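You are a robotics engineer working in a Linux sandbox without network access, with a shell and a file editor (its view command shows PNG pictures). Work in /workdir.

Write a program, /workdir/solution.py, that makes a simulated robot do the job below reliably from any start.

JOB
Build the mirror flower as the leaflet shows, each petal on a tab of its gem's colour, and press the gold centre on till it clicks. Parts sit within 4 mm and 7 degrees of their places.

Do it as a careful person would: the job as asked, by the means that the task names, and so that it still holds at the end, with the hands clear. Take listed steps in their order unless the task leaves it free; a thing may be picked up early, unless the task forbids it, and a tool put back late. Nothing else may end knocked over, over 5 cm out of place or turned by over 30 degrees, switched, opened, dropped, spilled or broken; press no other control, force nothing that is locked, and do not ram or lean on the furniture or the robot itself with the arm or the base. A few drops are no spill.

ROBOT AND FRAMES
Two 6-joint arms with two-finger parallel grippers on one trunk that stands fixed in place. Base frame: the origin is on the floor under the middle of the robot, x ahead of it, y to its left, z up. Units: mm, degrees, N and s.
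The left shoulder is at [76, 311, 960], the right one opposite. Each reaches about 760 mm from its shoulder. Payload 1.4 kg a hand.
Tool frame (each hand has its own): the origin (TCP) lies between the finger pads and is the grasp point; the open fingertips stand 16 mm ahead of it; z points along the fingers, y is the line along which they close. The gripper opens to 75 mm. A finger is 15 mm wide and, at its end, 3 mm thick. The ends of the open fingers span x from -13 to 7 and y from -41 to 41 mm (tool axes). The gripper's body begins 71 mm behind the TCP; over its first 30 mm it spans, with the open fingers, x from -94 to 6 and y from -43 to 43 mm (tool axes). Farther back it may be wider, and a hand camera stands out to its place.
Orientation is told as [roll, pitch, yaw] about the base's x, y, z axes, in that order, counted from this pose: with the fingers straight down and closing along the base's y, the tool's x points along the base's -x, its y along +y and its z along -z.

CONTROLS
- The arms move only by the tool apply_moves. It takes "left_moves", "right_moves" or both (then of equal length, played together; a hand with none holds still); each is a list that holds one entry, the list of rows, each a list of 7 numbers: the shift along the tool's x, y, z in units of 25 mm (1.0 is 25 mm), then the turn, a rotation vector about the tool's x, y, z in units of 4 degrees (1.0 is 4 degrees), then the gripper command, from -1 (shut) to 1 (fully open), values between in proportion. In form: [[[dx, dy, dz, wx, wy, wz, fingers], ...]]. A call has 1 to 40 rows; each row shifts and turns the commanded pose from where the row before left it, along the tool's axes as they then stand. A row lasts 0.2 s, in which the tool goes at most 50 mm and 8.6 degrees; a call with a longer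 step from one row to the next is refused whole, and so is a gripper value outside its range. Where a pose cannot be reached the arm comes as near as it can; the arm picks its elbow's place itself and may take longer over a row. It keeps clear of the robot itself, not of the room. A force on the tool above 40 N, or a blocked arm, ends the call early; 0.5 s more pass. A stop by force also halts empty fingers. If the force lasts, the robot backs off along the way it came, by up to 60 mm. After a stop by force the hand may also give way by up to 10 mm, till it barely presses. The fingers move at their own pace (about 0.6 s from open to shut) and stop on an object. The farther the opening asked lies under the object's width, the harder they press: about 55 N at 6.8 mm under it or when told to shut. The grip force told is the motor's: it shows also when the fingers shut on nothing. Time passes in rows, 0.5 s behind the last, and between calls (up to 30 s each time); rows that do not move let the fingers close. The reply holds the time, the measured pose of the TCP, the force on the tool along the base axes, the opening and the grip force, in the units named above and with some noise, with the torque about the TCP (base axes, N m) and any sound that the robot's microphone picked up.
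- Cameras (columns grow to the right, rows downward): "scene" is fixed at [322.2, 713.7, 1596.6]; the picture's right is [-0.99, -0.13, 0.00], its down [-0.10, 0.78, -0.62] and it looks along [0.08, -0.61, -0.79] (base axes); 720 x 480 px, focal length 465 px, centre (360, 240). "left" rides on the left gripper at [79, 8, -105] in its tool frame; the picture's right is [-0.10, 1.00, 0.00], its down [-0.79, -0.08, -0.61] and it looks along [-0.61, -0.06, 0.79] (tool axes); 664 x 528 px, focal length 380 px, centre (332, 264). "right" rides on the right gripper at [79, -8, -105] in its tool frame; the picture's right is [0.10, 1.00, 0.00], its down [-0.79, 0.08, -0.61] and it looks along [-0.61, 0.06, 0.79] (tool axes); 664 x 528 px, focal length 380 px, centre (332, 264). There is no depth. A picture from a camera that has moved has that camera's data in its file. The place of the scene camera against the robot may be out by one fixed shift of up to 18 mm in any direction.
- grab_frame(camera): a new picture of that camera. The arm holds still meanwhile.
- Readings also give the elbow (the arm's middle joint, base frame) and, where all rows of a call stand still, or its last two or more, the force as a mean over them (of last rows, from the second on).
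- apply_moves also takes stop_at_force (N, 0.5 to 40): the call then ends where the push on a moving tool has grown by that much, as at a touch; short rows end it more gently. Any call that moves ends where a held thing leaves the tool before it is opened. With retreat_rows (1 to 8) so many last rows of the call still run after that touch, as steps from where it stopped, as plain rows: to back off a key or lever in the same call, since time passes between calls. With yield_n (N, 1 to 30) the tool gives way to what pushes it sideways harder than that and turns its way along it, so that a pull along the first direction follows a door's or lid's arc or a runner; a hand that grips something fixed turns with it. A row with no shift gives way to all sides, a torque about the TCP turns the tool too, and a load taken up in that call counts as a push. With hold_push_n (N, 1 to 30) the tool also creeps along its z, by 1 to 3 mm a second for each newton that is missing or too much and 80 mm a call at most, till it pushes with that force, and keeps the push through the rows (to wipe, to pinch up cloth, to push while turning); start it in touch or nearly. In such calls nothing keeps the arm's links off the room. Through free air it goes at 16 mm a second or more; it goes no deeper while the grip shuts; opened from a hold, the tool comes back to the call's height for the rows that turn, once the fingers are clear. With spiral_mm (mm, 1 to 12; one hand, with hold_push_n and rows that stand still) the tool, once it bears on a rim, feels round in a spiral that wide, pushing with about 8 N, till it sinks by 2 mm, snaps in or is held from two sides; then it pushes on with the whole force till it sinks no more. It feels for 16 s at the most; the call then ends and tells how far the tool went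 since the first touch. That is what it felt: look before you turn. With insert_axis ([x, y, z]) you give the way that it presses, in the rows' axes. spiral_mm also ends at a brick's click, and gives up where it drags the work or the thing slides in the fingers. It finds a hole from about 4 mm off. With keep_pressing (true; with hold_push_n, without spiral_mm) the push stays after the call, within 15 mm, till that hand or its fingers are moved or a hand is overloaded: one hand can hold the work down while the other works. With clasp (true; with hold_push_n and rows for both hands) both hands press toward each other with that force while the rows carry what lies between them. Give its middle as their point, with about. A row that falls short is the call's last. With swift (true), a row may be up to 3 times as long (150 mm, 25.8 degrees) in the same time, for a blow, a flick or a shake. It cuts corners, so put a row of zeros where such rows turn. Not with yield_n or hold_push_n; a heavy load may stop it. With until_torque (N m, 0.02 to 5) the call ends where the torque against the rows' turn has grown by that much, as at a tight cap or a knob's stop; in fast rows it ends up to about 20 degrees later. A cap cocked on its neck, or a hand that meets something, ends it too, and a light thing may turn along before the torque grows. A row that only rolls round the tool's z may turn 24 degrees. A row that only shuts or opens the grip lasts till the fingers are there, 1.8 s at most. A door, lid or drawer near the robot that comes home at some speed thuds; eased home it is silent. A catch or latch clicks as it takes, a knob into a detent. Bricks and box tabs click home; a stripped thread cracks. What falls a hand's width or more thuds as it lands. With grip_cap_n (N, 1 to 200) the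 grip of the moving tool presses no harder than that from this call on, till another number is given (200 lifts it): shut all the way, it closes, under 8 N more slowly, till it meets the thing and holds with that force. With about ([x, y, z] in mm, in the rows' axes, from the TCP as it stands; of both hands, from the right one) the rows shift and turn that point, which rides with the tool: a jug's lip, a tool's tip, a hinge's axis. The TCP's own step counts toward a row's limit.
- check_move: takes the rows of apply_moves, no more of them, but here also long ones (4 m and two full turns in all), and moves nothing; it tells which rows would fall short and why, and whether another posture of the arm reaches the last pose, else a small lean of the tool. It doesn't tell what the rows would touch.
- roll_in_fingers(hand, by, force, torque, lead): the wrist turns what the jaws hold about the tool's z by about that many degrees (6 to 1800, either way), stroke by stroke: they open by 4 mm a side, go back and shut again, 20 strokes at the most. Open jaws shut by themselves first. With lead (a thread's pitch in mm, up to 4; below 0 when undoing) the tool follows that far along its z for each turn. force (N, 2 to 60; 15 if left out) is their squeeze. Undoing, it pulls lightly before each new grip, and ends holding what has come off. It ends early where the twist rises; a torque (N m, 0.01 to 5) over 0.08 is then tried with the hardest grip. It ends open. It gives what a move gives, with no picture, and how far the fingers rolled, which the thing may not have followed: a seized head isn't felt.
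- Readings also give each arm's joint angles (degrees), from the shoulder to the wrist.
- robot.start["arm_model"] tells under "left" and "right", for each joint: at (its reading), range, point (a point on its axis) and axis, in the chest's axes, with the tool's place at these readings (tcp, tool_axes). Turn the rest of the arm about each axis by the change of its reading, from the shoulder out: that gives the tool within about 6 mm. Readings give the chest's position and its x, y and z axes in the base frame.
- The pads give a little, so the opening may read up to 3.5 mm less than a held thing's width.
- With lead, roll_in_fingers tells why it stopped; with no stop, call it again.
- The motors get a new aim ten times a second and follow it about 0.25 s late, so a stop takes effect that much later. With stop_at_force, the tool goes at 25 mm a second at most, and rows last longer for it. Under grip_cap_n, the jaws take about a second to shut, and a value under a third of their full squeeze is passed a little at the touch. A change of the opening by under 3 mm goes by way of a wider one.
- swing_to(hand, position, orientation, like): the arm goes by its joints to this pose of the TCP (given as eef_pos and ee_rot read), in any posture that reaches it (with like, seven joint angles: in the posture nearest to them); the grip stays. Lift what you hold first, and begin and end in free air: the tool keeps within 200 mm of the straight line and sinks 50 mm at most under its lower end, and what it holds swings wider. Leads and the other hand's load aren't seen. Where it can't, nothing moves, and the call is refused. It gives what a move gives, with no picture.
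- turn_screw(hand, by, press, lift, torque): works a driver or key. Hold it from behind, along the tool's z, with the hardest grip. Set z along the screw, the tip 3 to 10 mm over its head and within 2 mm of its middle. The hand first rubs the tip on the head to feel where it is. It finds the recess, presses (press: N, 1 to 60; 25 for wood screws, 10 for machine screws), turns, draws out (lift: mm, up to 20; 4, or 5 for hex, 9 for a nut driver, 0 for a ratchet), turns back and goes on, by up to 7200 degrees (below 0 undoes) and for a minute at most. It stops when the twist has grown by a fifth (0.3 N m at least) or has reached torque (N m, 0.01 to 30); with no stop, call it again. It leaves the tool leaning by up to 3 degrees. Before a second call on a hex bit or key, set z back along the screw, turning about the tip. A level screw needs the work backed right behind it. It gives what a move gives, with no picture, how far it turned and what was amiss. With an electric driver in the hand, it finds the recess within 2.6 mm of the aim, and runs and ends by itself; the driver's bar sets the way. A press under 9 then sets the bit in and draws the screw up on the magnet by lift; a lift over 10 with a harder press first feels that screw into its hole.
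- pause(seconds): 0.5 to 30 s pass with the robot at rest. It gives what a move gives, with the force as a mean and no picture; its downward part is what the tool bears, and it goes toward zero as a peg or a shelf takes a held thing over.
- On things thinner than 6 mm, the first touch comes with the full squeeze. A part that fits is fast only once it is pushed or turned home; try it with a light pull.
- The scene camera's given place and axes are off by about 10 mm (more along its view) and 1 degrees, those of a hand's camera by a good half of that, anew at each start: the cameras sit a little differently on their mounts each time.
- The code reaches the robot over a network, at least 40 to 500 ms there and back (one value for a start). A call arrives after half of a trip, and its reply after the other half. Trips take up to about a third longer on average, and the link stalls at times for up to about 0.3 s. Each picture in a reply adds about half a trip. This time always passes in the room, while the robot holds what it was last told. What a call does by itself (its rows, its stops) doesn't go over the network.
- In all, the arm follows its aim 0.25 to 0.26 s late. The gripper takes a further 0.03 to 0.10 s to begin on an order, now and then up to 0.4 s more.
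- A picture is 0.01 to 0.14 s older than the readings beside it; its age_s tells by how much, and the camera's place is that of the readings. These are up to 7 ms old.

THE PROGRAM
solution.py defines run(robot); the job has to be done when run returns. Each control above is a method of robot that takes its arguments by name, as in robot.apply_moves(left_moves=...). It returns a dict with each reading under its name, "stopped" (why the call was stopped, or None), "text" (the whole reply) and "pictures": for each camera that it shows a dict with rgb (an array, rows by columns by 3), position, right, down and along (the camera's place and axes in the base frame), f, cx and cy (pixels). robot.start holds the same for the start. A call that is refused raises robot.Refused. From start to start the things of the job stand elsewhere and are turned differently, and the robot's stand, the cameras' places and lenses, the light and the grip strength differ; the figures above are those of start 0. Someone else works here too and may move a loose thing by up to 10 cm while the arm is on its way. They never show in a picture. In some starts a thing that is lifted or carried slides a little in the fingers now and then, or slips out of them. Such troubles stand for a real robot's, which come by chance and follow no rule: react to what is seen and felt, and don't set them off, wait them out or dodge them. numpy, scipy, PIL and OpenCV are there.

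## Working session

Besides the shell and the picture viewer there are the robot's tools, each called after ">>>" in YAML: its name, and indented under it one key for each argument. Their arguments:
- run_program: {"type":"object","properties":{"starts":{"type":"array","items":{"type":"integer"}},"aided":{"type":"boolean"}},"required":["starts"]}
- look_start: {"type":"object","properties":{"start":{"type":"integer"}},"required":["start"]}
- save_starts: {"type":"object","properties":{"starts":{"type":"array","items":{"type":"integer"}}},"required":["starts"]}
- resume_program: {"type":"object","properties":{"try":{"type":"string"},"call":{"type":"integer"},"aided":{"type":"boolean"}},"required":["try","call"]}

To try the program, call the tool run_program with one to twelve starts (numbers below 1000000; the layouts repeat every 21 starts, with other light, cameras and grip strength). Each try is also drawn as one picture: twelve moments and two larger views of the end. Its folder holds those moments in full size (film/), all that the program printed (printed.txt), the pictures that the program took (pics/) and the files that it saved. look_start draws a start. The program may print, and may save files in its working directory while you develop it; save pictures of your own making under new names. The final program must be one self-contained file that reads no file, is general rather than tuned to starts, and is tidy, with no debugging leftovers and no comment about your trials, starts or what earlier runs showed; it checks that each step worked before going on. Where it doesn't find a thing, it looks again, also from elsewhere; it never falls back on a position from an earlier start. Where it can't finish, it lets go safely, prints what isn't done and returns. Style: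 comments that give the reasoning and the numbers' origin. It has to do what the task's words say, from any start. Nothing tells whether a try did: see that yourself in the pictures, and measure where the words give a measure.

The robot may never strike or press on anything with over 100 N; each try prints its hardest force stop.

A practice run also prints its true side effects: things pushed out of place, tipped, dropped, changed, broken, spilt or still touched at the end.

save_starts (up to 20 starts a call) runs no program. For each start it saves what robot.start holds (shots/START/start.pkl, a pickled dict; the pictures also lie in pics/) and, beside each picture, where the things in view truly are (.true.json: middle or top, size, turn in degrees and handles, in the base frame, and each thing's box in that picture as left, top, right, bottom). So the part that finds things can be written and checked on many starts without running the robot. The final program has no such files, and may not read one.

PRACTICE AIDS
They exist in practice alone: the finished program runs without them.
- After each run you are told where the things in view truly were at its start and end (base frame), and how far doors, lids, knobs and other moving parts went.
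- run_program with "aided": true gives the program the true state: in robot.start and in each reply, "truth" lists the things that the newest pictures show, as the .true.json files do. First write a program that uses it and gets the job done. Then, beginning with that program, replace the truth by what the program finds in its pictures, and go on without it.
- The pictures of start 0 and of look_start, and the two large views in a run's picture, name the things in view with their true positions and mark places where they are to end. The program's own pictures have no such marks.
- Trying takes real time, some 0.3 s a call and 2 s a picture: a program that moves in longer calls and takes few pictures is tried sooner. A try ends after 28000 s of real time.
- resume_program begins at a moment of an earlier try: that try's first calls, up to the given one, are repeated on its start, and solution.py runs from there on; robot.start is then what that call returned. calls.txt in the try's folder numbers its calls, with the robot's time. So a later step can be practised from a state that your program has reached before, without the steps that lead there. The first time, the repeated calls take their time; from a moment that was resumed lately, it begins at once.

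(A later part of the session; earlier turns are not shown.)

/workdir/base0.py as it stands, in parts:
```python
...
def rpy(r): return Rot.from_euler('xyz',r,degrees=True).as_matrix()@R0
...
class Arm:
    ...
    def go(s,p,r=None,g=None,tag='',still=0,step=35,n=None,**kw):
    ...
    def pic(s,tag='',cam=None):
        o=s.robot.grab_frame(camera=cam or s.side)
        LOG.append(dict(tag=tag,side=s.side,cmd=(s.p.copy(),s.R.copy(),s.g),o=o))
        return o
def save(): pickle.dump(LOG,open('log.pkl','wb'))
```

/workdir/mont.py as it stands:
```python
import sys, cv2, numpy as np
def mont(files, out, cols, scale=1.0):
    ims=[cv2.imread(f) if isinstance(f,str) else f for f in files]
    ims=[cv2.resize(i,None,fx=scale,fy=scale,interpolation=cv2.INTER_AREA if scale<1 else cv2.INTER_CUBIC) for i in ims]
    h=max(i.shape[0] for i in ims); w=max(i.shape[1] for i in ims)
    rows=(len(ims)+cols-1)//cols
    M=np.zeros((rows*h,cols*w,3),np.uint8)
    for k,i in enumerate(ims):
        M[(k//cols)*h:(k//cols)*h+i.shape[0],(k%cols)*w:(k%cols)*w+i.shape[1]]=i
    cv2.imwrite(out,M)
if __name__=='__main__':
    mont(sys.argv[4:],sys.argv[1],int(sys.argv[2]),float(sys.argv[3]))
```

```bash
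cd /workdir; cat > kin1.py <<'E'
import numpy as np
from base0 import *
def ik(side,p,R):
    s=1 if side=='left' else -1
    W=np.asarray(p,float)-44*R[:,0]-166.3*R[:,2]-[60,300*s,960]
    az=np.arctan2(W[1],W[0]); e=np.array([np.cos(az),np.sin(az),0]); n=np.array([-e[1],e[0],0])
    z=R[:,2]; pit=np.arctan2(z@e,z[2])%(2*np.pi)
    u=e*np.sin(pit)+np.array([0,0,np.cos(pit)]); a=e*np.cos(pit)-np.array([0,0,np.sin(pit)])
    r,h=W@e-74*np.sin(pit)-20,W[2]-74*np.cos(pit)
    L1,L2,off=264,np.hypot(245,60),np.arctan2(60,245)
    c=(r*r+h*h-L1*L1-L2*L2)/(2*L1*L2)
    if abs(c)>1: return None
    b=np.arccos(c); q2=np.arctan2(r,h)-np.arctan2(L2*np.sin(b),L1+L2*np.cos(b)); q3=b+off; q4=pit-q2-q3
    q5=np.arcsin(z@n); q6=np.arctan2(R[:,1]@a,R[:,0]@a)
    return np.degrees([-s*az,q2,q3,q4,np.pi/2+s*q5,s*q6])
def tool(psi,th): return rpy([0,-th,psi])
if __name__=='__main__':
    import pickle
    from kin0 import fk
    d=pickle.load(open('shots/0/start.pkl','rb'))
    for side in ['left','right']:
        q=[20,30,0,80,40,70,50]
        print(ik(side,*fk(d['arm_model'][side],q)))
    for minel in [25,40]:
      print('min elbow',minel)
      print('th\\dl',*[f'{dl:8d}' for dl in range(0,181,15)])
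      for th in [-25,-15,0,10,20,30,35,40,50]:
        row=[]
        for dl in range(0,181,15):
            ok=[]
            for r in range(200,800,4):
                q=ik('left',[60+r,300,775],tool(dl,th))
                if q is not None and q[2]>minel and abs(q[3])<85 and abs(q[5])<115 and q[1]<115: ok.append(r)
            row.append(f'{ok[0]:4d}-{ok[-1]:3d}' if ok else '       -')
        print(f'{th:5d}',*row)
E
python3 kin1.py
```

```text
[20.00756046 30.0007271  79.99516764 39.99455293 69.99506038 50.0059772 ]
[19.99131046 29.99621987 80.02605929 39.98849342 69.99841557 49.98970055]
min elbow 25
th\dl        0       15       30       45       60       75       90      105      120      135      150      165      180
  -25  200-368  200-372  200-388  200-408  200-440  200-476  200-512  200-552  200-588  200-268        -        -        -
  -15  200-420  200-424  200-432  200-448  200-472  200-492  200-520  200-548  200-576  200-220        -        -        -
    0  200-484  200-488  200-492  200-496  200-504  200-516  200-528  200-540  200-456        -        -        -        -
   10  200-528  200-528  200-528  200-528  200-528  200-528  200-528  200-528        -        -        -        -        -
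   20  200-568  200-568  200-564  200-556  200-548  200-540  200-528  200-516        -        -        -        -        -
   30  200-612  200-608  200-600  200-588  200-568  200-548  200-524  344-500        -        -        -        -        -
   35  200-632  200-628  200-620  200-600  200-576  200-548  200-520        -        -        -        -        -        -
   40  200-652  200-648  200-636  200-616  200-588  200-552  208-516        -        -        -        -        -        -
   50  200-688  200-684  200-668  200-640  200-604  200-556  332-504        -        -        -        -        -        -
min elbow 40
th\dl        0       15       30       45       60       75       90      105      120      135      150      165      180
  -25  200-368  200-372  200-388  200-408  200-436  200-464  200-500  200-540  200-580  200-268        -        -        -
  -15  200-416  200-416  200-428  200-440  200-460  200-484  200-508  200-536  200-564  200-220        -        -        -
    0  200-472  200-476  200-480  200-484  200-496  200-504  200-516  200-528  200-456        -        -        -        -
   10  200-516  200-516  200-516  200-516  200-516  200-516  200-516  200-516        -        -        -        -        -
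   20  200-560  200-556  200-552  200-548  200-536  200-528  200-516  200-504        -        -        -        -        -
   30  200-600  200-596  200-588  200-576  200-556  200-536  200-512  344-492        -        -        -        -        -
   35  200-620  200-616  200-608  200-588  200-568  200-540  200-508        -        -        -        -        -        -
   40  200-640  200-636  200-624  200-604  200-576  200-540  208-504        -        -        -        -        -        -
   50  200-676  200-672  200-656  200-628  200-592  200-544  332-492        -        -        -        -        -        -
```

```bash
cd /workdir; sed -n '3,16p' kin1.py > ik_part.py; cat > ex2.py <<'E'
def run(robot):
    L=Arm(robot,'left');R=Arm(robot,'right')
    def view(A,p,psi,th,tag,g=None):
        T=tool(psi,th);print(np.round(ik(A.side,p,T)))
        A.go(p,T,tag=tag,g=g);A.pic(tag)
    view(L,[400,100,900],-30,10,'disc')
    view(L,[460,60,930],-15,50,'leaf')
    view(L,[540,90,960],-10,65,'leaf')
    view(L,[540,0,900],-15,60,'leaf')
    view(L,[500,-20,850],-36,35,'disc')
    view(L,[510,-30,810],-36,30,'disc')
    view(L,[470,20,815],-36,10,'disc')
    view(L,[440,0,815],-110,10,'disc')
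    view(L,[440,40,815],40,10,'disc')
    view(L,[400,283,850],0,0,'pet')
    view(L,[410,283,810],0,-15,'pet')
    view(L,[400,283,795],0,10,'pet')
    for d in [1,1,1,1,1,1,-1,-1,-1,-1,-1,-1,-1,-1]:
        L.go(L.p+[d,0,0],tag='small')
    for d in [1,1,1,1,1,1,-1,-1,-1,-1,-1,-1,-1,-1]:
        L.go(L.p+[0,d,0],tag='small')
    for d in [1,1,1,1,1,1,-1,-1,-1,-1,-1,-1,-1,-1]:
        L.go(L.p+[0,0,d],tag='small')
    view(L,[430,283,805],0,35,'pet')
    view(L,[390,250,810],-80,10,'pet')
    view(L,[300,400,950],0,10,'away')
    view(R,[450,-200,830],20,10,'small')
    view(R,[455,-180,800],60,0,'small')
    view(R,[470,-170,805],20,35,'small')
    view(R,[570,-240,810],10,20,'centre')
    view(R,[600,-240,800],10,38,'centre')
    save()
E
cat base0.py ik_part.py ex2.py > solution.py; tail -5 ik_part.py
```

```text
    if abs(c)>1: return None
    b=np.arccos(c); q2=np.arctan2(r,h)-np.arctan2(L2*np.sin(b),L1+L2*np.cos(b)); q3=b+off; q4=pit-q2-q3
    q5=np.arcsin(z@n); q6=np.arctan2(R[:,1]@a,R[:,0]@a)
    return np.degrees([-s*az,q2,q3,q4,np.pi/2+s*q5,s*q6])
def tool(psi,th): return rpy([0,-th,psi])
```

>>> run_program:
  starts: [0]
  aided: true

```text
start 0: the program ran to its end; ended at 77 s after 82 calls; force stops 0; side effects: none; picture: runs/004_start0/film.png
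truly, at the start (base frame, mm): large flower petal middle [502.0, 441.0, 755.0], turned -79.0 degrees; large flower petal middle [380.0, 283.0, 758.0], turned -90.0 degrees; large flower petal middle [369.0, 194.0, 758.0], turned 90.0 degrees; large flower petal middle [341.0, 447.0, 754.0], turned 93.0 degrees; large flower petal middle [562.0, 205.0, 758.0], turned -16.0 degrees; small flower petal middle [329.0, -187.0, 758.0], turned 98.0 degrees; small flower petal middle [436.0, -193.0, 758.0], turned -31.0 degrees; small flower petal middle [408.0, -383.0, 758.0], turned -45.0 degrees; small flower petal middle [306.0, -313.0, 758.0], turned -23.0 degrees; small flower petal middle [617.0, -384.0, 758.0], turned 42.0 degrees; gold flower centre middle [565.0, -245.0, 755.0], turned -50.0 degrees
truly, at the end (base frame, mm): large flower petal middle [502.0, 441.0, 755.0], turned -79.0 degrees; large flower petal middle [380.0, 283.0, 758.0], turned -90.0 degrees; large flower petal middle [369.0, 194.0, 758.0], turned 90.0 degrees; large flower petal middle [341.0, 447.0, 754.0], turned 93.0 degrees; large flower petal middle [562.0, 205.0, 758.0], turned -16.0 degrees; small flower petal middle [329.0, -187.0, 758.0], turned 98.0 degrees; small flower petal middle [436.0, -193.0, 758.0], turned -31.0 degrees; small flower petal middle [408.0, -383.0, 758.0], turned -45.0 degrees; small flower petal middle [306.0, -313.0, 758.0], turned -23.0 degrees; small flower petal middle [617.0, -384.0, 758.0], turned 42.0 degrees; gold flower centre middle [565.0, -245.0, 755.0], turned -50.0 degrees; marble disc middle [467.0, 0.0, 765.0], turned -90.0 degrees; green project board middle [455.0, 0.0, 748.0], turned -90.0 degrees; flower leaflet middle [781.0,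 30.0, 873.0], turned -96.0 degrees
] F [5.1, 1.4, -4.0] w 74.8 0.0 None [] t 53.7 0.7
59 small left cmd [398. 281. 799.] [  0. -10.   0.] got [396.6, 283.7, 790.0] [0.2, -8.7, -0.3] F [4.8, 0.7, -3.8] w 74.8 0.1 None [] t 54.5 0.7
60 small left cmd [398. 281. 798.] [  0. -10.   0.] got [396.6, 283.7, 790.0] [0.2, -8.7, -0.3] F [7.0, 0.7, -3.3] w 74.8 0.0 None [] t 55.2 1.0
61 small left cmd [398. 281. 797.] [  0. -10.   0.] got [396.6, 283.7, 790.0] [0.2, -8.7, -0.3] F [7.5, 0.6, -2.1] w 74.8 0.0 None [] t 56.0 1.0
62 small left cmd [398. 281. 796.] [  0. -10.   0.] got [396.5, 283.6, 790.0] [0.2, -8.7, -0.3] F [7.1, 0.8, -2.6] w 74.8 0.0 None [] t 56.8 0.9
63 small left cmd [398. 281. 795.] [  0. -10.   0.] got [396.5, 283.6, 789.9] [0.2, -8.7, -0.3] F [6.0, 0.8, -2.2] w 74.8 0.0 None [] t 57.6 0.6
64 small left cmd [398. 281. 794.] [  0. -10.   0.] got [396.7, 283.5, 789.8] [0.2, -8.8, -0.3] F [6.6, 0.7, -1.9] w 74.8 0.0 None [] t 58.4 0.7
65 small left cmd [398. 281. 793.] [  0. -10.   0.] got [397.4, 283.7, 789.8] [0.2, -9.0, -0.3] F [7.1, -0.3, -0.4] w 74.8 0.0 None [] t 59.2 0.7
[  3.  17. 134.  -6.  92.   3.]
66 pet left cmd [430. 283. 805.] [  0. -35.   0.] got [420.8, 282.8, 794.1] [-0.7, -31.1, 0.0] F [6.8, -0.1, -2.7] w 74.8 0.0 None [] t 60.6 1.5
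[ 11.  24. 115.  37.  81. -69.]
68 pet left cmd [390. 250. 810.] [  0. -10. -80.] got [391.2, 252.2, 811.6] [1.2, -10.7, -78.0] F [-7.5, 2.0, -0.7] w 74.8 0.1 None [] t 63.7 2.1
[-21.  -2. 112.  60.  86. -21.]
70 away left cmd [300. 400. 950.] [  0. -10.   0.] got [303.1, 396.4, 938.5] [-1.1, -9.5, -2.1] F [0.3, -0.8, -4.5] w 74.8 0.1 None [] t 66.9 1.9
[15. 35. 92. 43. 89. -5.]
72 small right cmd [ 450. -200.  830.] [  0. -10.  20.] got [439.8, -204.7, 834.2] [-0.1, -8.7, 20.8] F [-8.1, -2.7, 0.5] w 75.0 0.1 None [] t 69.6 1.9
[ 21.  47.  80.  53.  90. -39.]
74 small right cmd [ 455. -180.  800.] [ 0.  0. 60.] got [456.2, -178.7, 805.3] [-0.6, -1.8, 57.9] F [-9.9, -4.6, 0.3] w 75.0 0.0 None [] t 71.5 1.1
[ 17.  27. 118.  -0.  88.  -2.]
76 small right cmd [ 470. -170.  805.] [  0. -35.  20.] got [456.7, -169.6, 789.3] [0.2, -30.9, 22.3] F [7.4, 2.8, -4.2] w 75.0 0.1 None [] t 73.9 1.7
[ 7. 53. 67. 40. 89. -3.]
78 centre right cmd [ 570. -240.  810.] [ -0. -20.  10.] got [584.8, -234.5, 823.7] [0.4, -24.9, 10.1] F [-11.1, -2.8, 0.7] w 75.0 0.0 None [] t 75.4 1.3
[ 6. 46. 87.  9. 87. -3.]
80 centre right cmd [ 600. -240.  800.] [  0. -38.  10.] got [582.1, -239.3, 774.6] [0.1, -32.3, 9.8] F [11.1, 2.0, -4.1] w 75.0 0.1 None [] t 76.8 0.9
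```

```bash
cd /workdir; python3 - <<'E'
import pickle,numpy as np
from kin1 import *
np.set_printoptions(precision=1,suppress=True,linewidth=200)
L=pickle.load(open('runs/004_start0/log.pkl','rb'))
for i,l in enumerate(L):
    o=l['o'];s=l['side']
    if s+'_eef_pos' in o:
        qc=ik(s,l['cmd'][0],l['cmd'][1]);q=np.delete(o[s+'_joint angles'],2)
        print(i,l['tag'],l['cmd'][0],np.array(o[s+'_eef_pos'])-l['cmd'][0],q,q-qc,[x for x in o['text'].split('\n') if 'reach' in x])
E
ls runs/004_start0/pics | grep png; cd runs/004_start0/pics; python3 ../../../mont.py ../../../v/a.png 3 1 00{4,6,8}_left.png 01{0,2,4,6,8}_left.png 020_left.png
```

```text
0 disc [400. 100. 900.] [-6.4  2.9  2. ] [30.4 27.9 86.6 56.  89.5 -0.3] [-0.  -1.1  1.3  0.4 -0.6 -0.7] []
2 leaf [460.  60. 930.] [ -4.3   2.1 -14.7] [ 34.8  15.9 111.    8.5 103.7  12.4] [-0.4  1.9 -1.2  2.9 -1.6 -0.9] []
4 leaf [540.  90. 960.] [-8.  -1.6  3.8] [ 28.3  16.6 111.4 -11.  105.3   8.9] [ 0.2 -1.6  0.5  2.  -1.1  1. ] []
6 leaf [540.   0. 900.] [-2.   0.4  6.5] [ 36.4  32.2 100.  -11.5 107.6  10.3] [-0.1 -1.3  1.4 -1.2 -0.9 -0.9] []
8 disc [500. -20. 850.] [2.3 0.8 8.7] [36.1 42.1 79.8 21.3 91.3  1.2] [ 0.1 -1.7  1.6 -1.8  1.3  1.2] []
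10 disc [510. -30. 810.] [1.6 1.8 5.9] [36.3 52.8 68.5 27.4 91.   0.8] [ 0.  -1.6  2.2 -1.9  0.9  0.6] []
12 disc [470.  20. 815.] [ 7.5 -5.1  8.1] [34.6 58.1 53.  55.8 90.7 -0.8] [ 0.2 -1.7  1.4 -2.8  1.   0.8] []
14 disc [440.   0. 815.] [  4.4   4.6 -16.2] [ 39.5  57.8  58.9  60.5  81.8 -68.3] [-0.4  2.5 -0.9 -0.9  1.2  1.5] []
16 disc [440.  40. 815.] [ -1.8  -6.8 -14.4] [33.2 51.6 70.3 55.5 98.5 70.2] [ 0.5  2.6 -1.3 -0.9 -1.  -2.2] []
18 pet [400. 283. 850.] [ 7.9  0.4 -9.8] [ 2.8 32.3 95.5 52.1 91.4  5.1] [ 0.3  2.3 -1.2 -1.2  1.4  2.6] []
20 pet [410. 283. 810.] [ 5.3 -0.2 -0.2] [ 2.7 49.  77.7 66.  90.5  2.8] [ 0.5 -1.2  1.2 -2.3  1.1  0.6] []
22 pet [400. 283. 795.] [-12.4   0.6  -7.2] [  2.8  29.8 112.7  31.9  90.6   2.7] [ 0.1  2.1 -1.2  3.4  0.1 -0. ] []
24 small [401. 283. 795.] [-3.9  0.2 -7.8] [  2.8  29.8 112.7  29.6  90.6   2.7] [ 0.1  1.9 -0.9  1.   0.1  0. ] []
25 small [402. 283. 795.] [-4.9  0.4 -7.8] [  2.7  29.8 112.7  29.6  90.6   2.7] [-0.   1.8 -0.6  0.9  0.1  0. ] []
26 small [403. 283. 795.] [-5.9  0.1 -7.8] [  2.8  29.8 112.7  29.6  90.6   2.7] [ 0.1  1.6 -0.3  0.8  0.1  0. ] []
27 small [404. 283. 795.] [-6.8  0.1 -7.7] [  2.8  29.8 112.7  29.6  90.6   2.7] [ 0.1  1.4 -0.   0.7  0.1  0. ] []
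28 small [405. 283. 795.] [-7.7  0.  -7.8] [  2.8  29.8 112.7  29.5  90.6   2.7] [0.1 1.2 0.3 0.5 0.1 0. ] []
29 small [406. 283. 795.] [-8.6  0.2 -7.7] [  2.8  29.8 112.7  29.5  90.6   2.7] [0.1 1.1 0.5 0.4 0.1 0. ] []
30 small [405. 283. 795.] [-7.5  0.  -7.6] [  2.8  29.8 112.7  29.5  90.6   2.7] [0.1 1.2 0.3 0.5 0.1 0. ] []
31 small [404. 283. 795.] [-6.4  0.4 -7.5] [  2.7  29.8 112.7  29.5  90.6   2.7] [-0.   1.4 -0.   0.6  0.1  0. ] []
32 small [403. 283. 795.] [-5.2  0.5 -7.4] [  2.8  29.8 112.7  29.5  90.6   2.7] [ 0.1  1.6 -0.3  0.7  0.1  0. ] []
33 small [402. 283. 795.] [-4.2  0.  -7.3] [  2.8  29.7 112.7  29.5  90.6   2.7] [ 0.1  1.7 -0.6  0.8  0.1  0. ] []
34 small [401. 283. 795.] [-3.2  0.2 -7.2] [  2.8  29.7 112.7  29.5  90.6   2.7] [ 0.1  1.8 -0.9  0.9  0.1  0. ] []
35 small [400. 283. 795.] [-2.3  0.2 -7.2] [  2.8  29.7 112.7  29.5  90.6   2.7] [ 0.1  2.  -1.2  1.   0.1 -0. ] []
36 small [399. 283. 795.] [-2.  -0.1 -7.6] [  2.8  29.7 112.8  29.5  90.6   2.7] [ 0.   2.2 -1.3  1.1  0.1 -0. ] []
37 small [398. 283. 795.] [-2.   0.  -8.2] [  2.8  29.6 113.1  29.4  90.6   2.7] [ 0.   2.3 -1.3  1.1  0.1 -0. ] []
38 small [398. 284. 795.] [-1.9 -0.3 -7.6] [  2.7  29.6 113.1  29.3  90.6   2.7] [ 0.1  2.3 -1.3  1.   0.1  0.1] []
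39 small [398. 285. 795.] [-1.9 -1.  -7.6] [  2.7  29.6 113.1  29.3  90.6   2.7] [ 0.3  2.3 -1.3  1.   0.2  0.3] []
40 small [398. 286. 795.] [-1.7 -1.7 -7.8] [  2.6  29.5 113.1  29.3  90.6   2.7] [ 0.3  2.2 -1.4  1.1  0.2  0.5] []
41 small [398. 287. 795.] [-1.7 -2.6 -7.8] [  2.6  29.5 113.1  29.3  90.6   2.7] [ 0.5  2.2 -1.4  1.1  0.2  0.6] []
42 small [398. 288. 795.] [-1.7 -2.8 -7.8] [  2.5  29.5 113.1  29.3  90.6   2.6] [ 0.6  2.2 -1.4  1.1  0.3  0.7] []
43 small [398. 289. 795.] [-1.5 -3.  -7.4] [  2.3  29.4 113.2  29.2  90.6   2.5] [ 0.5  2.1 -1.3  1.   0.3  0.7] []
44 small [398. 288. 795.] [-1.5 -1.6 -7.2] [  2.3  29.3 113.4  29.   90.6   2.2] [ 0.4  2.  -1.1  0.8  0.3  0.3] []
45 small [398. 287. 795.] [-1.9 -0.7 -7.4] [  2.3  29.3 113.5  29.   90.6   2.3] [ 0.2  2.  -1.   0.8  0.2  0.2] []
46 small [398. 286. 795.] [-2.   0.  -7.4] [  2.3  29.2 113.5  28.9  90.6   2.3] [ 0.   1.9 -1.   0.7  0.2  0.1] []
47 small [398. 285. 795.] [-2.3  0.4 -7.6] [  2.4  29.2 113.5  28.9  90.6   2.3] [-0.   1.9 -0.9  0.6  0.2 -0.1] []
48 small [398. 284. 795.] [-2.3  1.  -7.6] [  2.5  29.2 113.5  28.9  90.6   2.3] [-0.1  1.9 -0.9  0.6  0.1 -0.3] []
49 small [398. 283. 795.] [-2.2  1.5 -7.7] [  2.6  29.2 113.5  28.9  90.6   2.3] [-0.2  1.9 -0.9  0.6  0.1 -0.4] []
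50 small [398. 282. 795.] [-2.2  2.4 -7.7] [  2.6  29.2 113.6  28.9  90.6   2.3] [-0.3  1.9 -0.8  0.6  0.1 -0.6] []
51 small [398. 281. 795.] [-2.3  3.2 -7.6] [  2.6  29.2 113.6  28.9  90.6   2.4] [-0.5  1.8 -0.8  0.6  0.1 -0.6] []
52 small [398. 281. 796.] [-2.3  3.2 -8.4] [  2.7  29.2 113.6  28.9  90.6   2.4] [-0.4  2.  -0.7  0.4  0.1 -0.6] []
53 small [398. 281. 797.] [-2.3  3.1 -9.4] [  2.7  29.1 113.6  28.9  90.6   2.4] [-0.4  2.  -0.6  0.2  0.1 -0.6] []
54 small [398. 281. 798.] [-1.9  3.1 -9.6] [  2.7  29.  113.6  29.   90.6   2.4] [-0.4  2.1 -0.6  0.1  0.1 -0.6] []
55 small [398. 281. 799.] [-1.4  2.9 -9.2] [  2.7  28.8 113.6  29.   90.6   2.4] [-0.4  2.  -0.5 -0.1  0.1 -0.6] []
56 small [398. 281. 800.] [ -1.4   2.9 -10.1] [  2.7  28.7 113.6  29.   90.6   2.4] [-0.4  2.  -0.4 -0.3  0.1 -0.6] []
57 small [398. 281. 801.] [ -1.4   2.8 -11.1] [  2.7  28.7 113.6  29.   90.6   2.4] [-0.4  2.2 -0.4 -0.5  0.1 -0.6] []
58 small [398. 281. 800.] [ -1.4   2.8 -10. ] [  2.7  28.7 113.6  29.   90.6   2.4] [-0.4  2.  -0.4 -0.3  0.1 -0.6] []
59 small [398. 281. 799.] [-1.4  2.7 -9. ] [  2.7  28.7 113.6  29.   90.6   2.4] [-0.4  1.9 -0.5 -0.1  0.1 -0.6] []
60 small [398. 281. 798.] [-1.4  2.7 -8. ] [  2.7  28.7 113.6  29.   90.6   2.4] [-0.4  1.8 -0.6  0.1  0.1 -0.6] []
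61 small [398. 281. 797.] [-1.4  2.7 -7. ] [  2.7  28.7 113.6  28.9  90.6   2.4] [-0.4  1.6 -0.6  0.2  0.1 -0.6] []
62 small [398. 281. 796.] [-1.5  2.6 -6. ] [  2.7  28.7 113.6  28.9  90.6   2.4] [-0.4  1.5 -0.7  0.4  0.1 -0.6] []
63 small [398. 281. 795.] [-1.5  2.6 -5.1] [  2.7  28.7 113.7  28.9  90.6   2.4] [-0.4  1.3 -0.7  0.6  0.1 -0.6] []
64 small [398. 281. 794.] [-1.3  2.5 -4.2] [  2.7  28.7 113.7  28.8  90.6   2.4] [-0.4  1.2 -0.8  0.7  0.1 -0.6] []
65 small [398. 281. 793.] [-0.6  2.7 -3.2] [  2.8  28.7 113.7  28.7  90.6   2.4] [-0.3  1.1 -0.8  0.8  0.1 -0.6] []
66 pet [430. 283. 805.] [ -9.2  -0.2 -10.9] [  2.8  18.9 132.8  -2.8  90.7   2.3] [-0.3  1.8 -1.1  3.2 -1.1 -0.3] []
68 pet [390. 250. 810.] [1.2 2.2 1.6] [ 10.4  23.1 116.1  35.6  80.6 -67. ] [-0.5 -1.1  1.2 -1.8 -0.1  1.8] []
70 away [300. 400. 950.] [  3.1  -3.6 -11.5] [-20.9  -0.4 113.5  58.6  85.3 -22.7] [ 0.6  1.6  1.1 -1.6 -1.1 -1.5] []
72 small [ 450. -200.  830.] [-10.2  -4.7   4.2] [14.5 33.9 93.3 44.1 89.2 -6.3] [-0.1 -1.5  1.4  1.4  0.1 -1. ] []
74 small [ 455. -180.  800.] [1.2 1.3 5.3] [ 20.5  45.5  81.1  51.5  89.4 -37.4] [-0.3 -1.8  1.5 -1.7 -0.6  1.8] []
76 small [ 470. -170.  805.] [-13.3   0.4 -15.7] [ 17.6  29.  117.9   2.2  87.4  -4.1] [ 0.4  1.9 -0.5  2.7 -1.  -1.8] []
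78 centre [ 570. -240.  810.] [14.8  5.5 13.7] [ 6.8 50.7 68.4 36.  88.2 -3. ] [ 0.2 -2.   1.5 -4.4 -0.6  0.2] []
80 centre [ 600. -240.  800.] [-17.9   0.7 -25.4] [ 6.2 49.1 86.2 12.5 88.  -3. ] [ 0.4  2.6 -0.9  4.   0.6  0.3] []
000_left.png
000_right.png
000_scene.png
002_left.png
005_left.png
007_left.png
009_left.png
011_left.png
014_left.png
016_left.png
018_left.png
021_left.png
023_left.png
025_left.png
028_left.png
078_left.png
080_left.png
083_left.png
085_right.png
087_right.png
090_right.png
092_right.png
094_right.png[ WARN:0@0.020] global loadsave.cpp:275 findDecoder imread_('004_left.png'): can't open/read file: check file path/integrity
[ WARN:0@0.020] global loadsave.cpp:275 findDecoder imread_('006_left.png'): can't open/read file: check file path/integrity
[ WARN:0@0.020] global loadsave.cpp:275 findDecoder imread_('008_left.png'): can't open/read file: check file path/integrity
[ WARN:0@0.020] global loadsave.cpp:275 findDecoder imread_('010_left.png'): can't open/read file: check file path/integrity
[ WARN:0@0.020] global loadsave.cpp:275 findDecoder imread_('012_left.png'): can't open/read file: check file path/integrity
[ WARN:0@0.070] global loadsave.cpp:275 findDecoder imread_('020_left.png'): can't open/read file: check file path/integrity
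Traceback (most recent call last):
  File "/workdir/runs/004_start0/pics/../../../mont.py", line 12, in <module>
    mont(sys.argv[4:],sys.argv[1],int(sys.argv[2]),float(sys.argv[3]))
    ~~~~^^^^^^^^^^^^^^^^^^^^^^^^^^^^^^^^^^^^^^^^^^^^^^^^^^^^^^^^^^^^^^
  File "/workdir/runs/004_start0/pics/../../../mont.py", line 4, in mont
    ims=[cv2.resize(i,None,fx=scale,fy=scale,interpolation=cv2.INTER_AREA if scale<1 else cv2.INTER_CUBIC) for i in ims]
         ~~~~~~~~~~^^^^^^^^^^^^^^^^^^^^^^^^^^^^^^^^^^^^^^^^^^^^^^^^^^^^^^^^^^^^^^^^^^^^^^^^^^^^^^^^^^^^^^^
cv2.error: OpenCV(4.12.0) /io/opencv/modules/imgproc/src/resize.cpp:4208: error: (-215:Assertion failed) !ssize.empty() in function 'resize'
```

View /workdir/v/a.png

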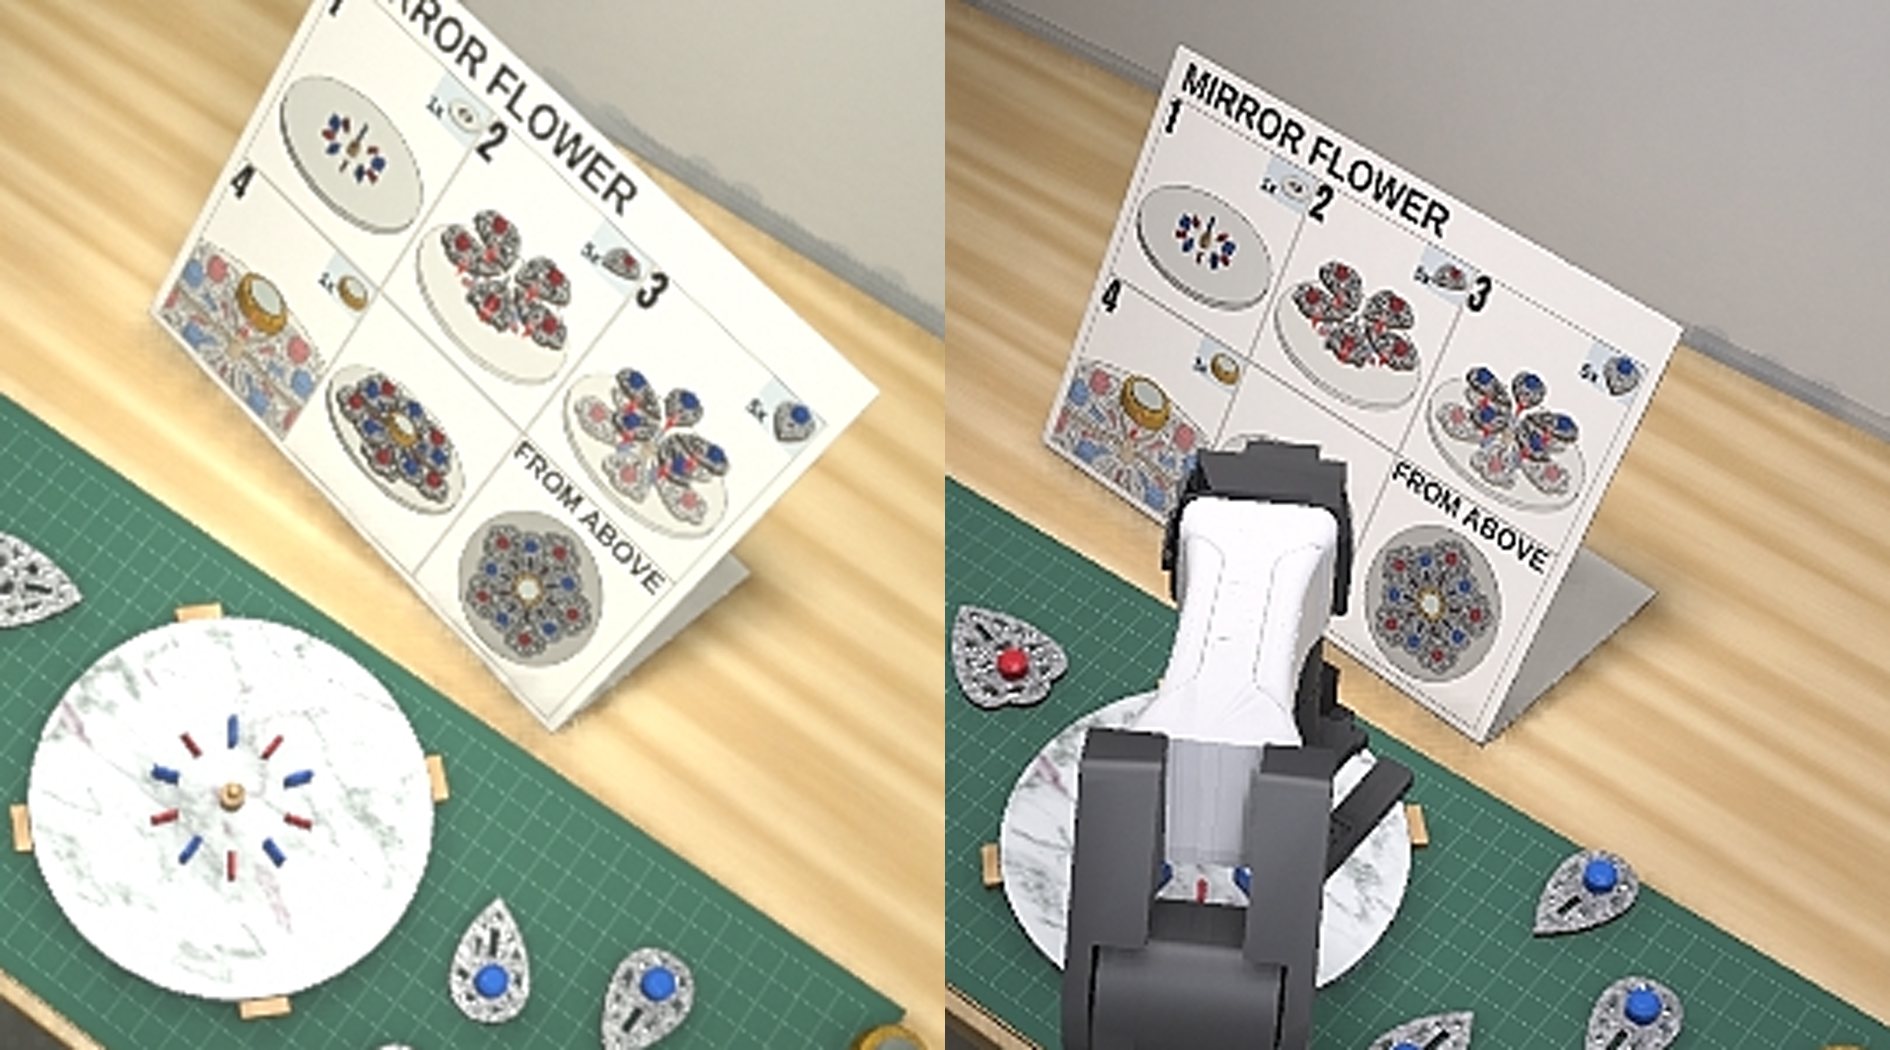

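```bash
cd /workdir/runs/004_start0/pics; python3 ../../../mont.py ../../../v/a.png 3 1 00{5,7,9}_left.png 0{11,14,16,18,21,23}_left.png; python3 ../../../mont.py ../../../v/b.png 3 1 0{25,28,78,80}_left.png 0{85,87,90,92,94}_right.png
```

```text
(no output)
```

View /workdir/v/a.png

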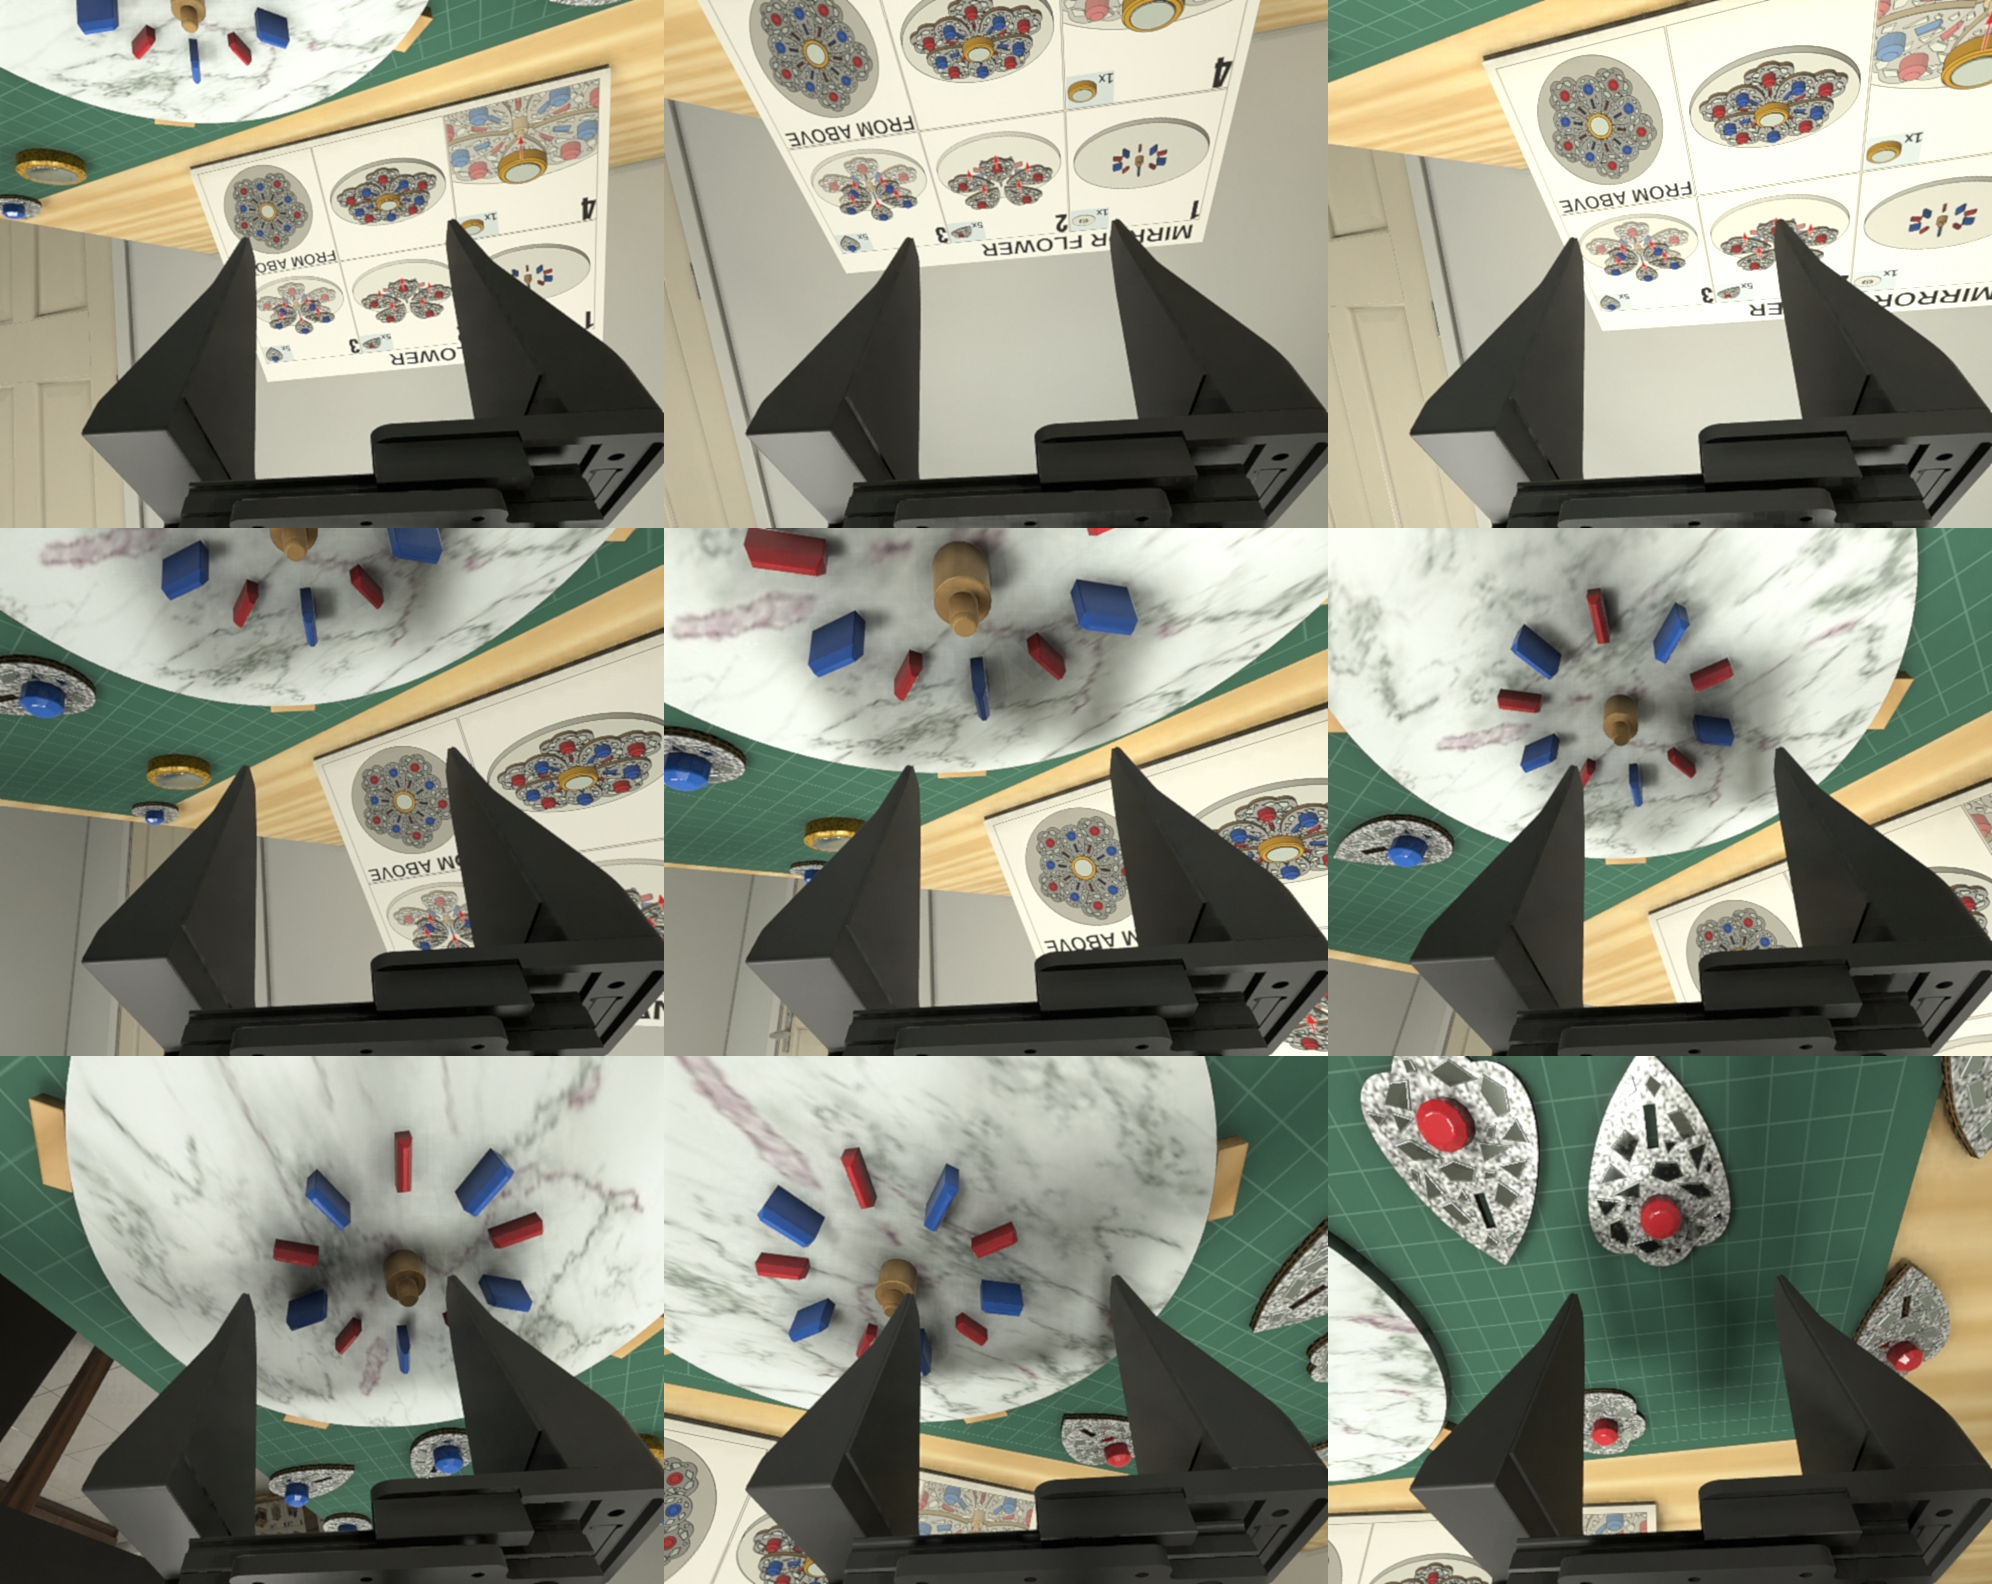

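View /workdir/v/b.png

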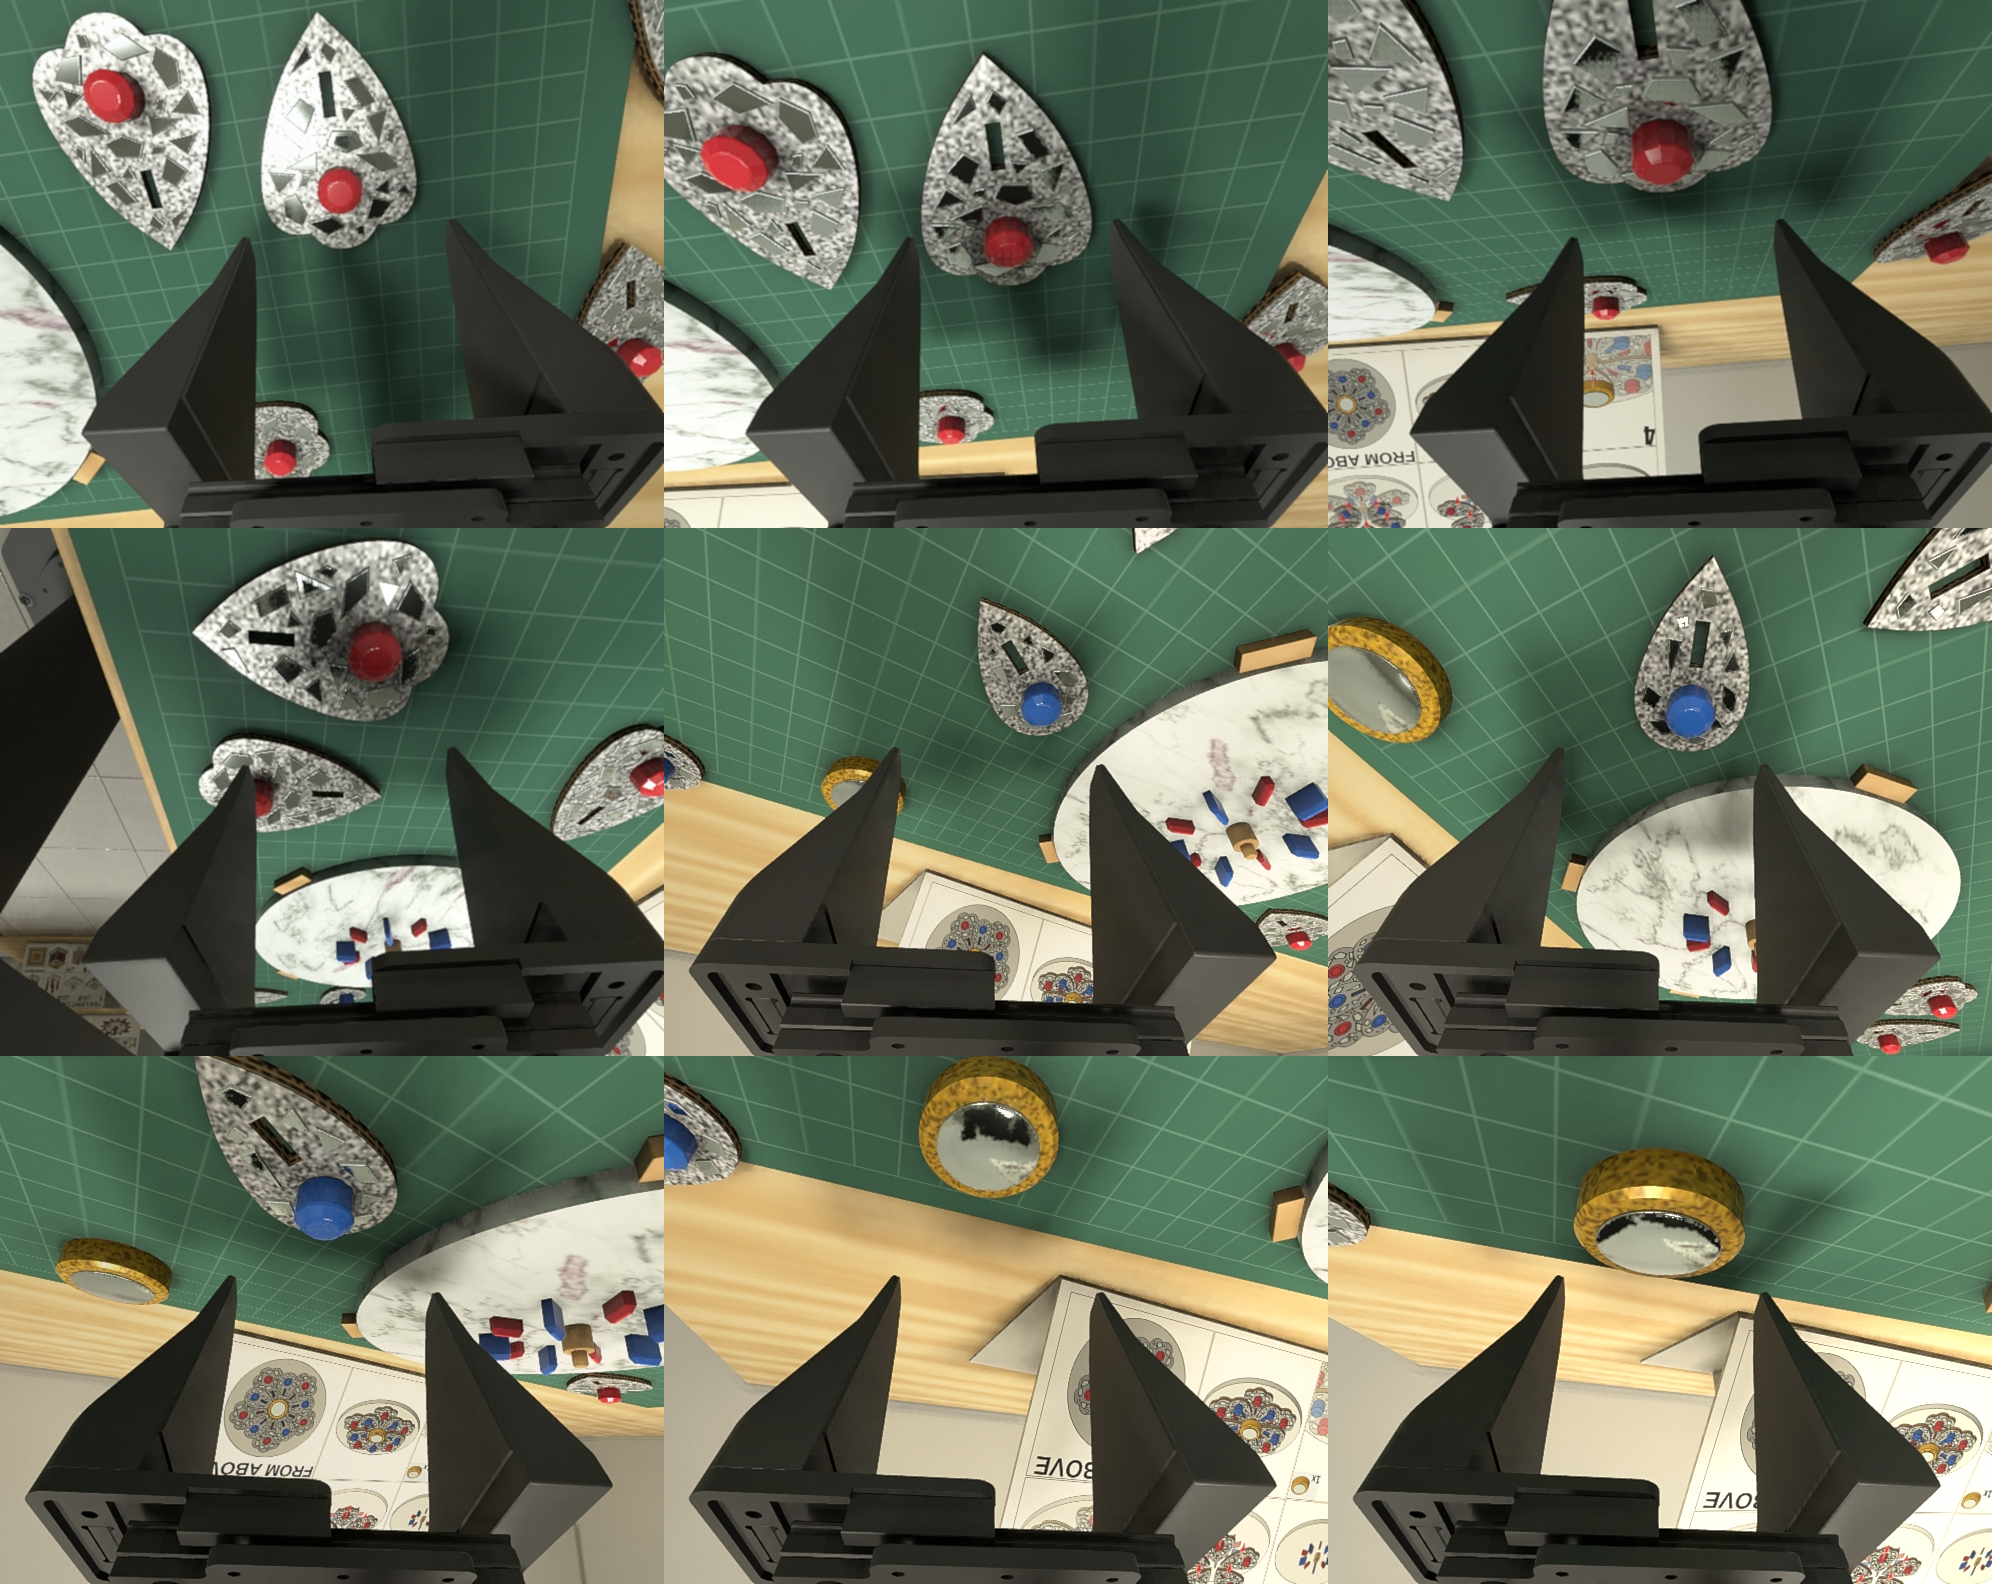

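```bash
cd /workdir; python3 - <<'E'
import cv2
from mont import mont
d='runs/004_start0/pics/'
a=cv2.imread(d+'014_left.png')[0:200,60:500][::-1,::-1]
b=cv2.imread(d+'018_left.png')[60:260,160:600][::-1,::-1]
mont([a,b],'v/a.png',1,3.6)
a=cv2.imread(d+'028_left.png')[40:300,220:460][::-1,::-1]
b=cv2.imread(d+'087_right.png')[10:270,240:480][::-1,::-1]
c=cv2.imread(d+'090_right.png')[0:260,180:420][::-1,::-1]
mont([a,b,c],'v/b.png',3,2.7)
E
```

```text
(no output)
```

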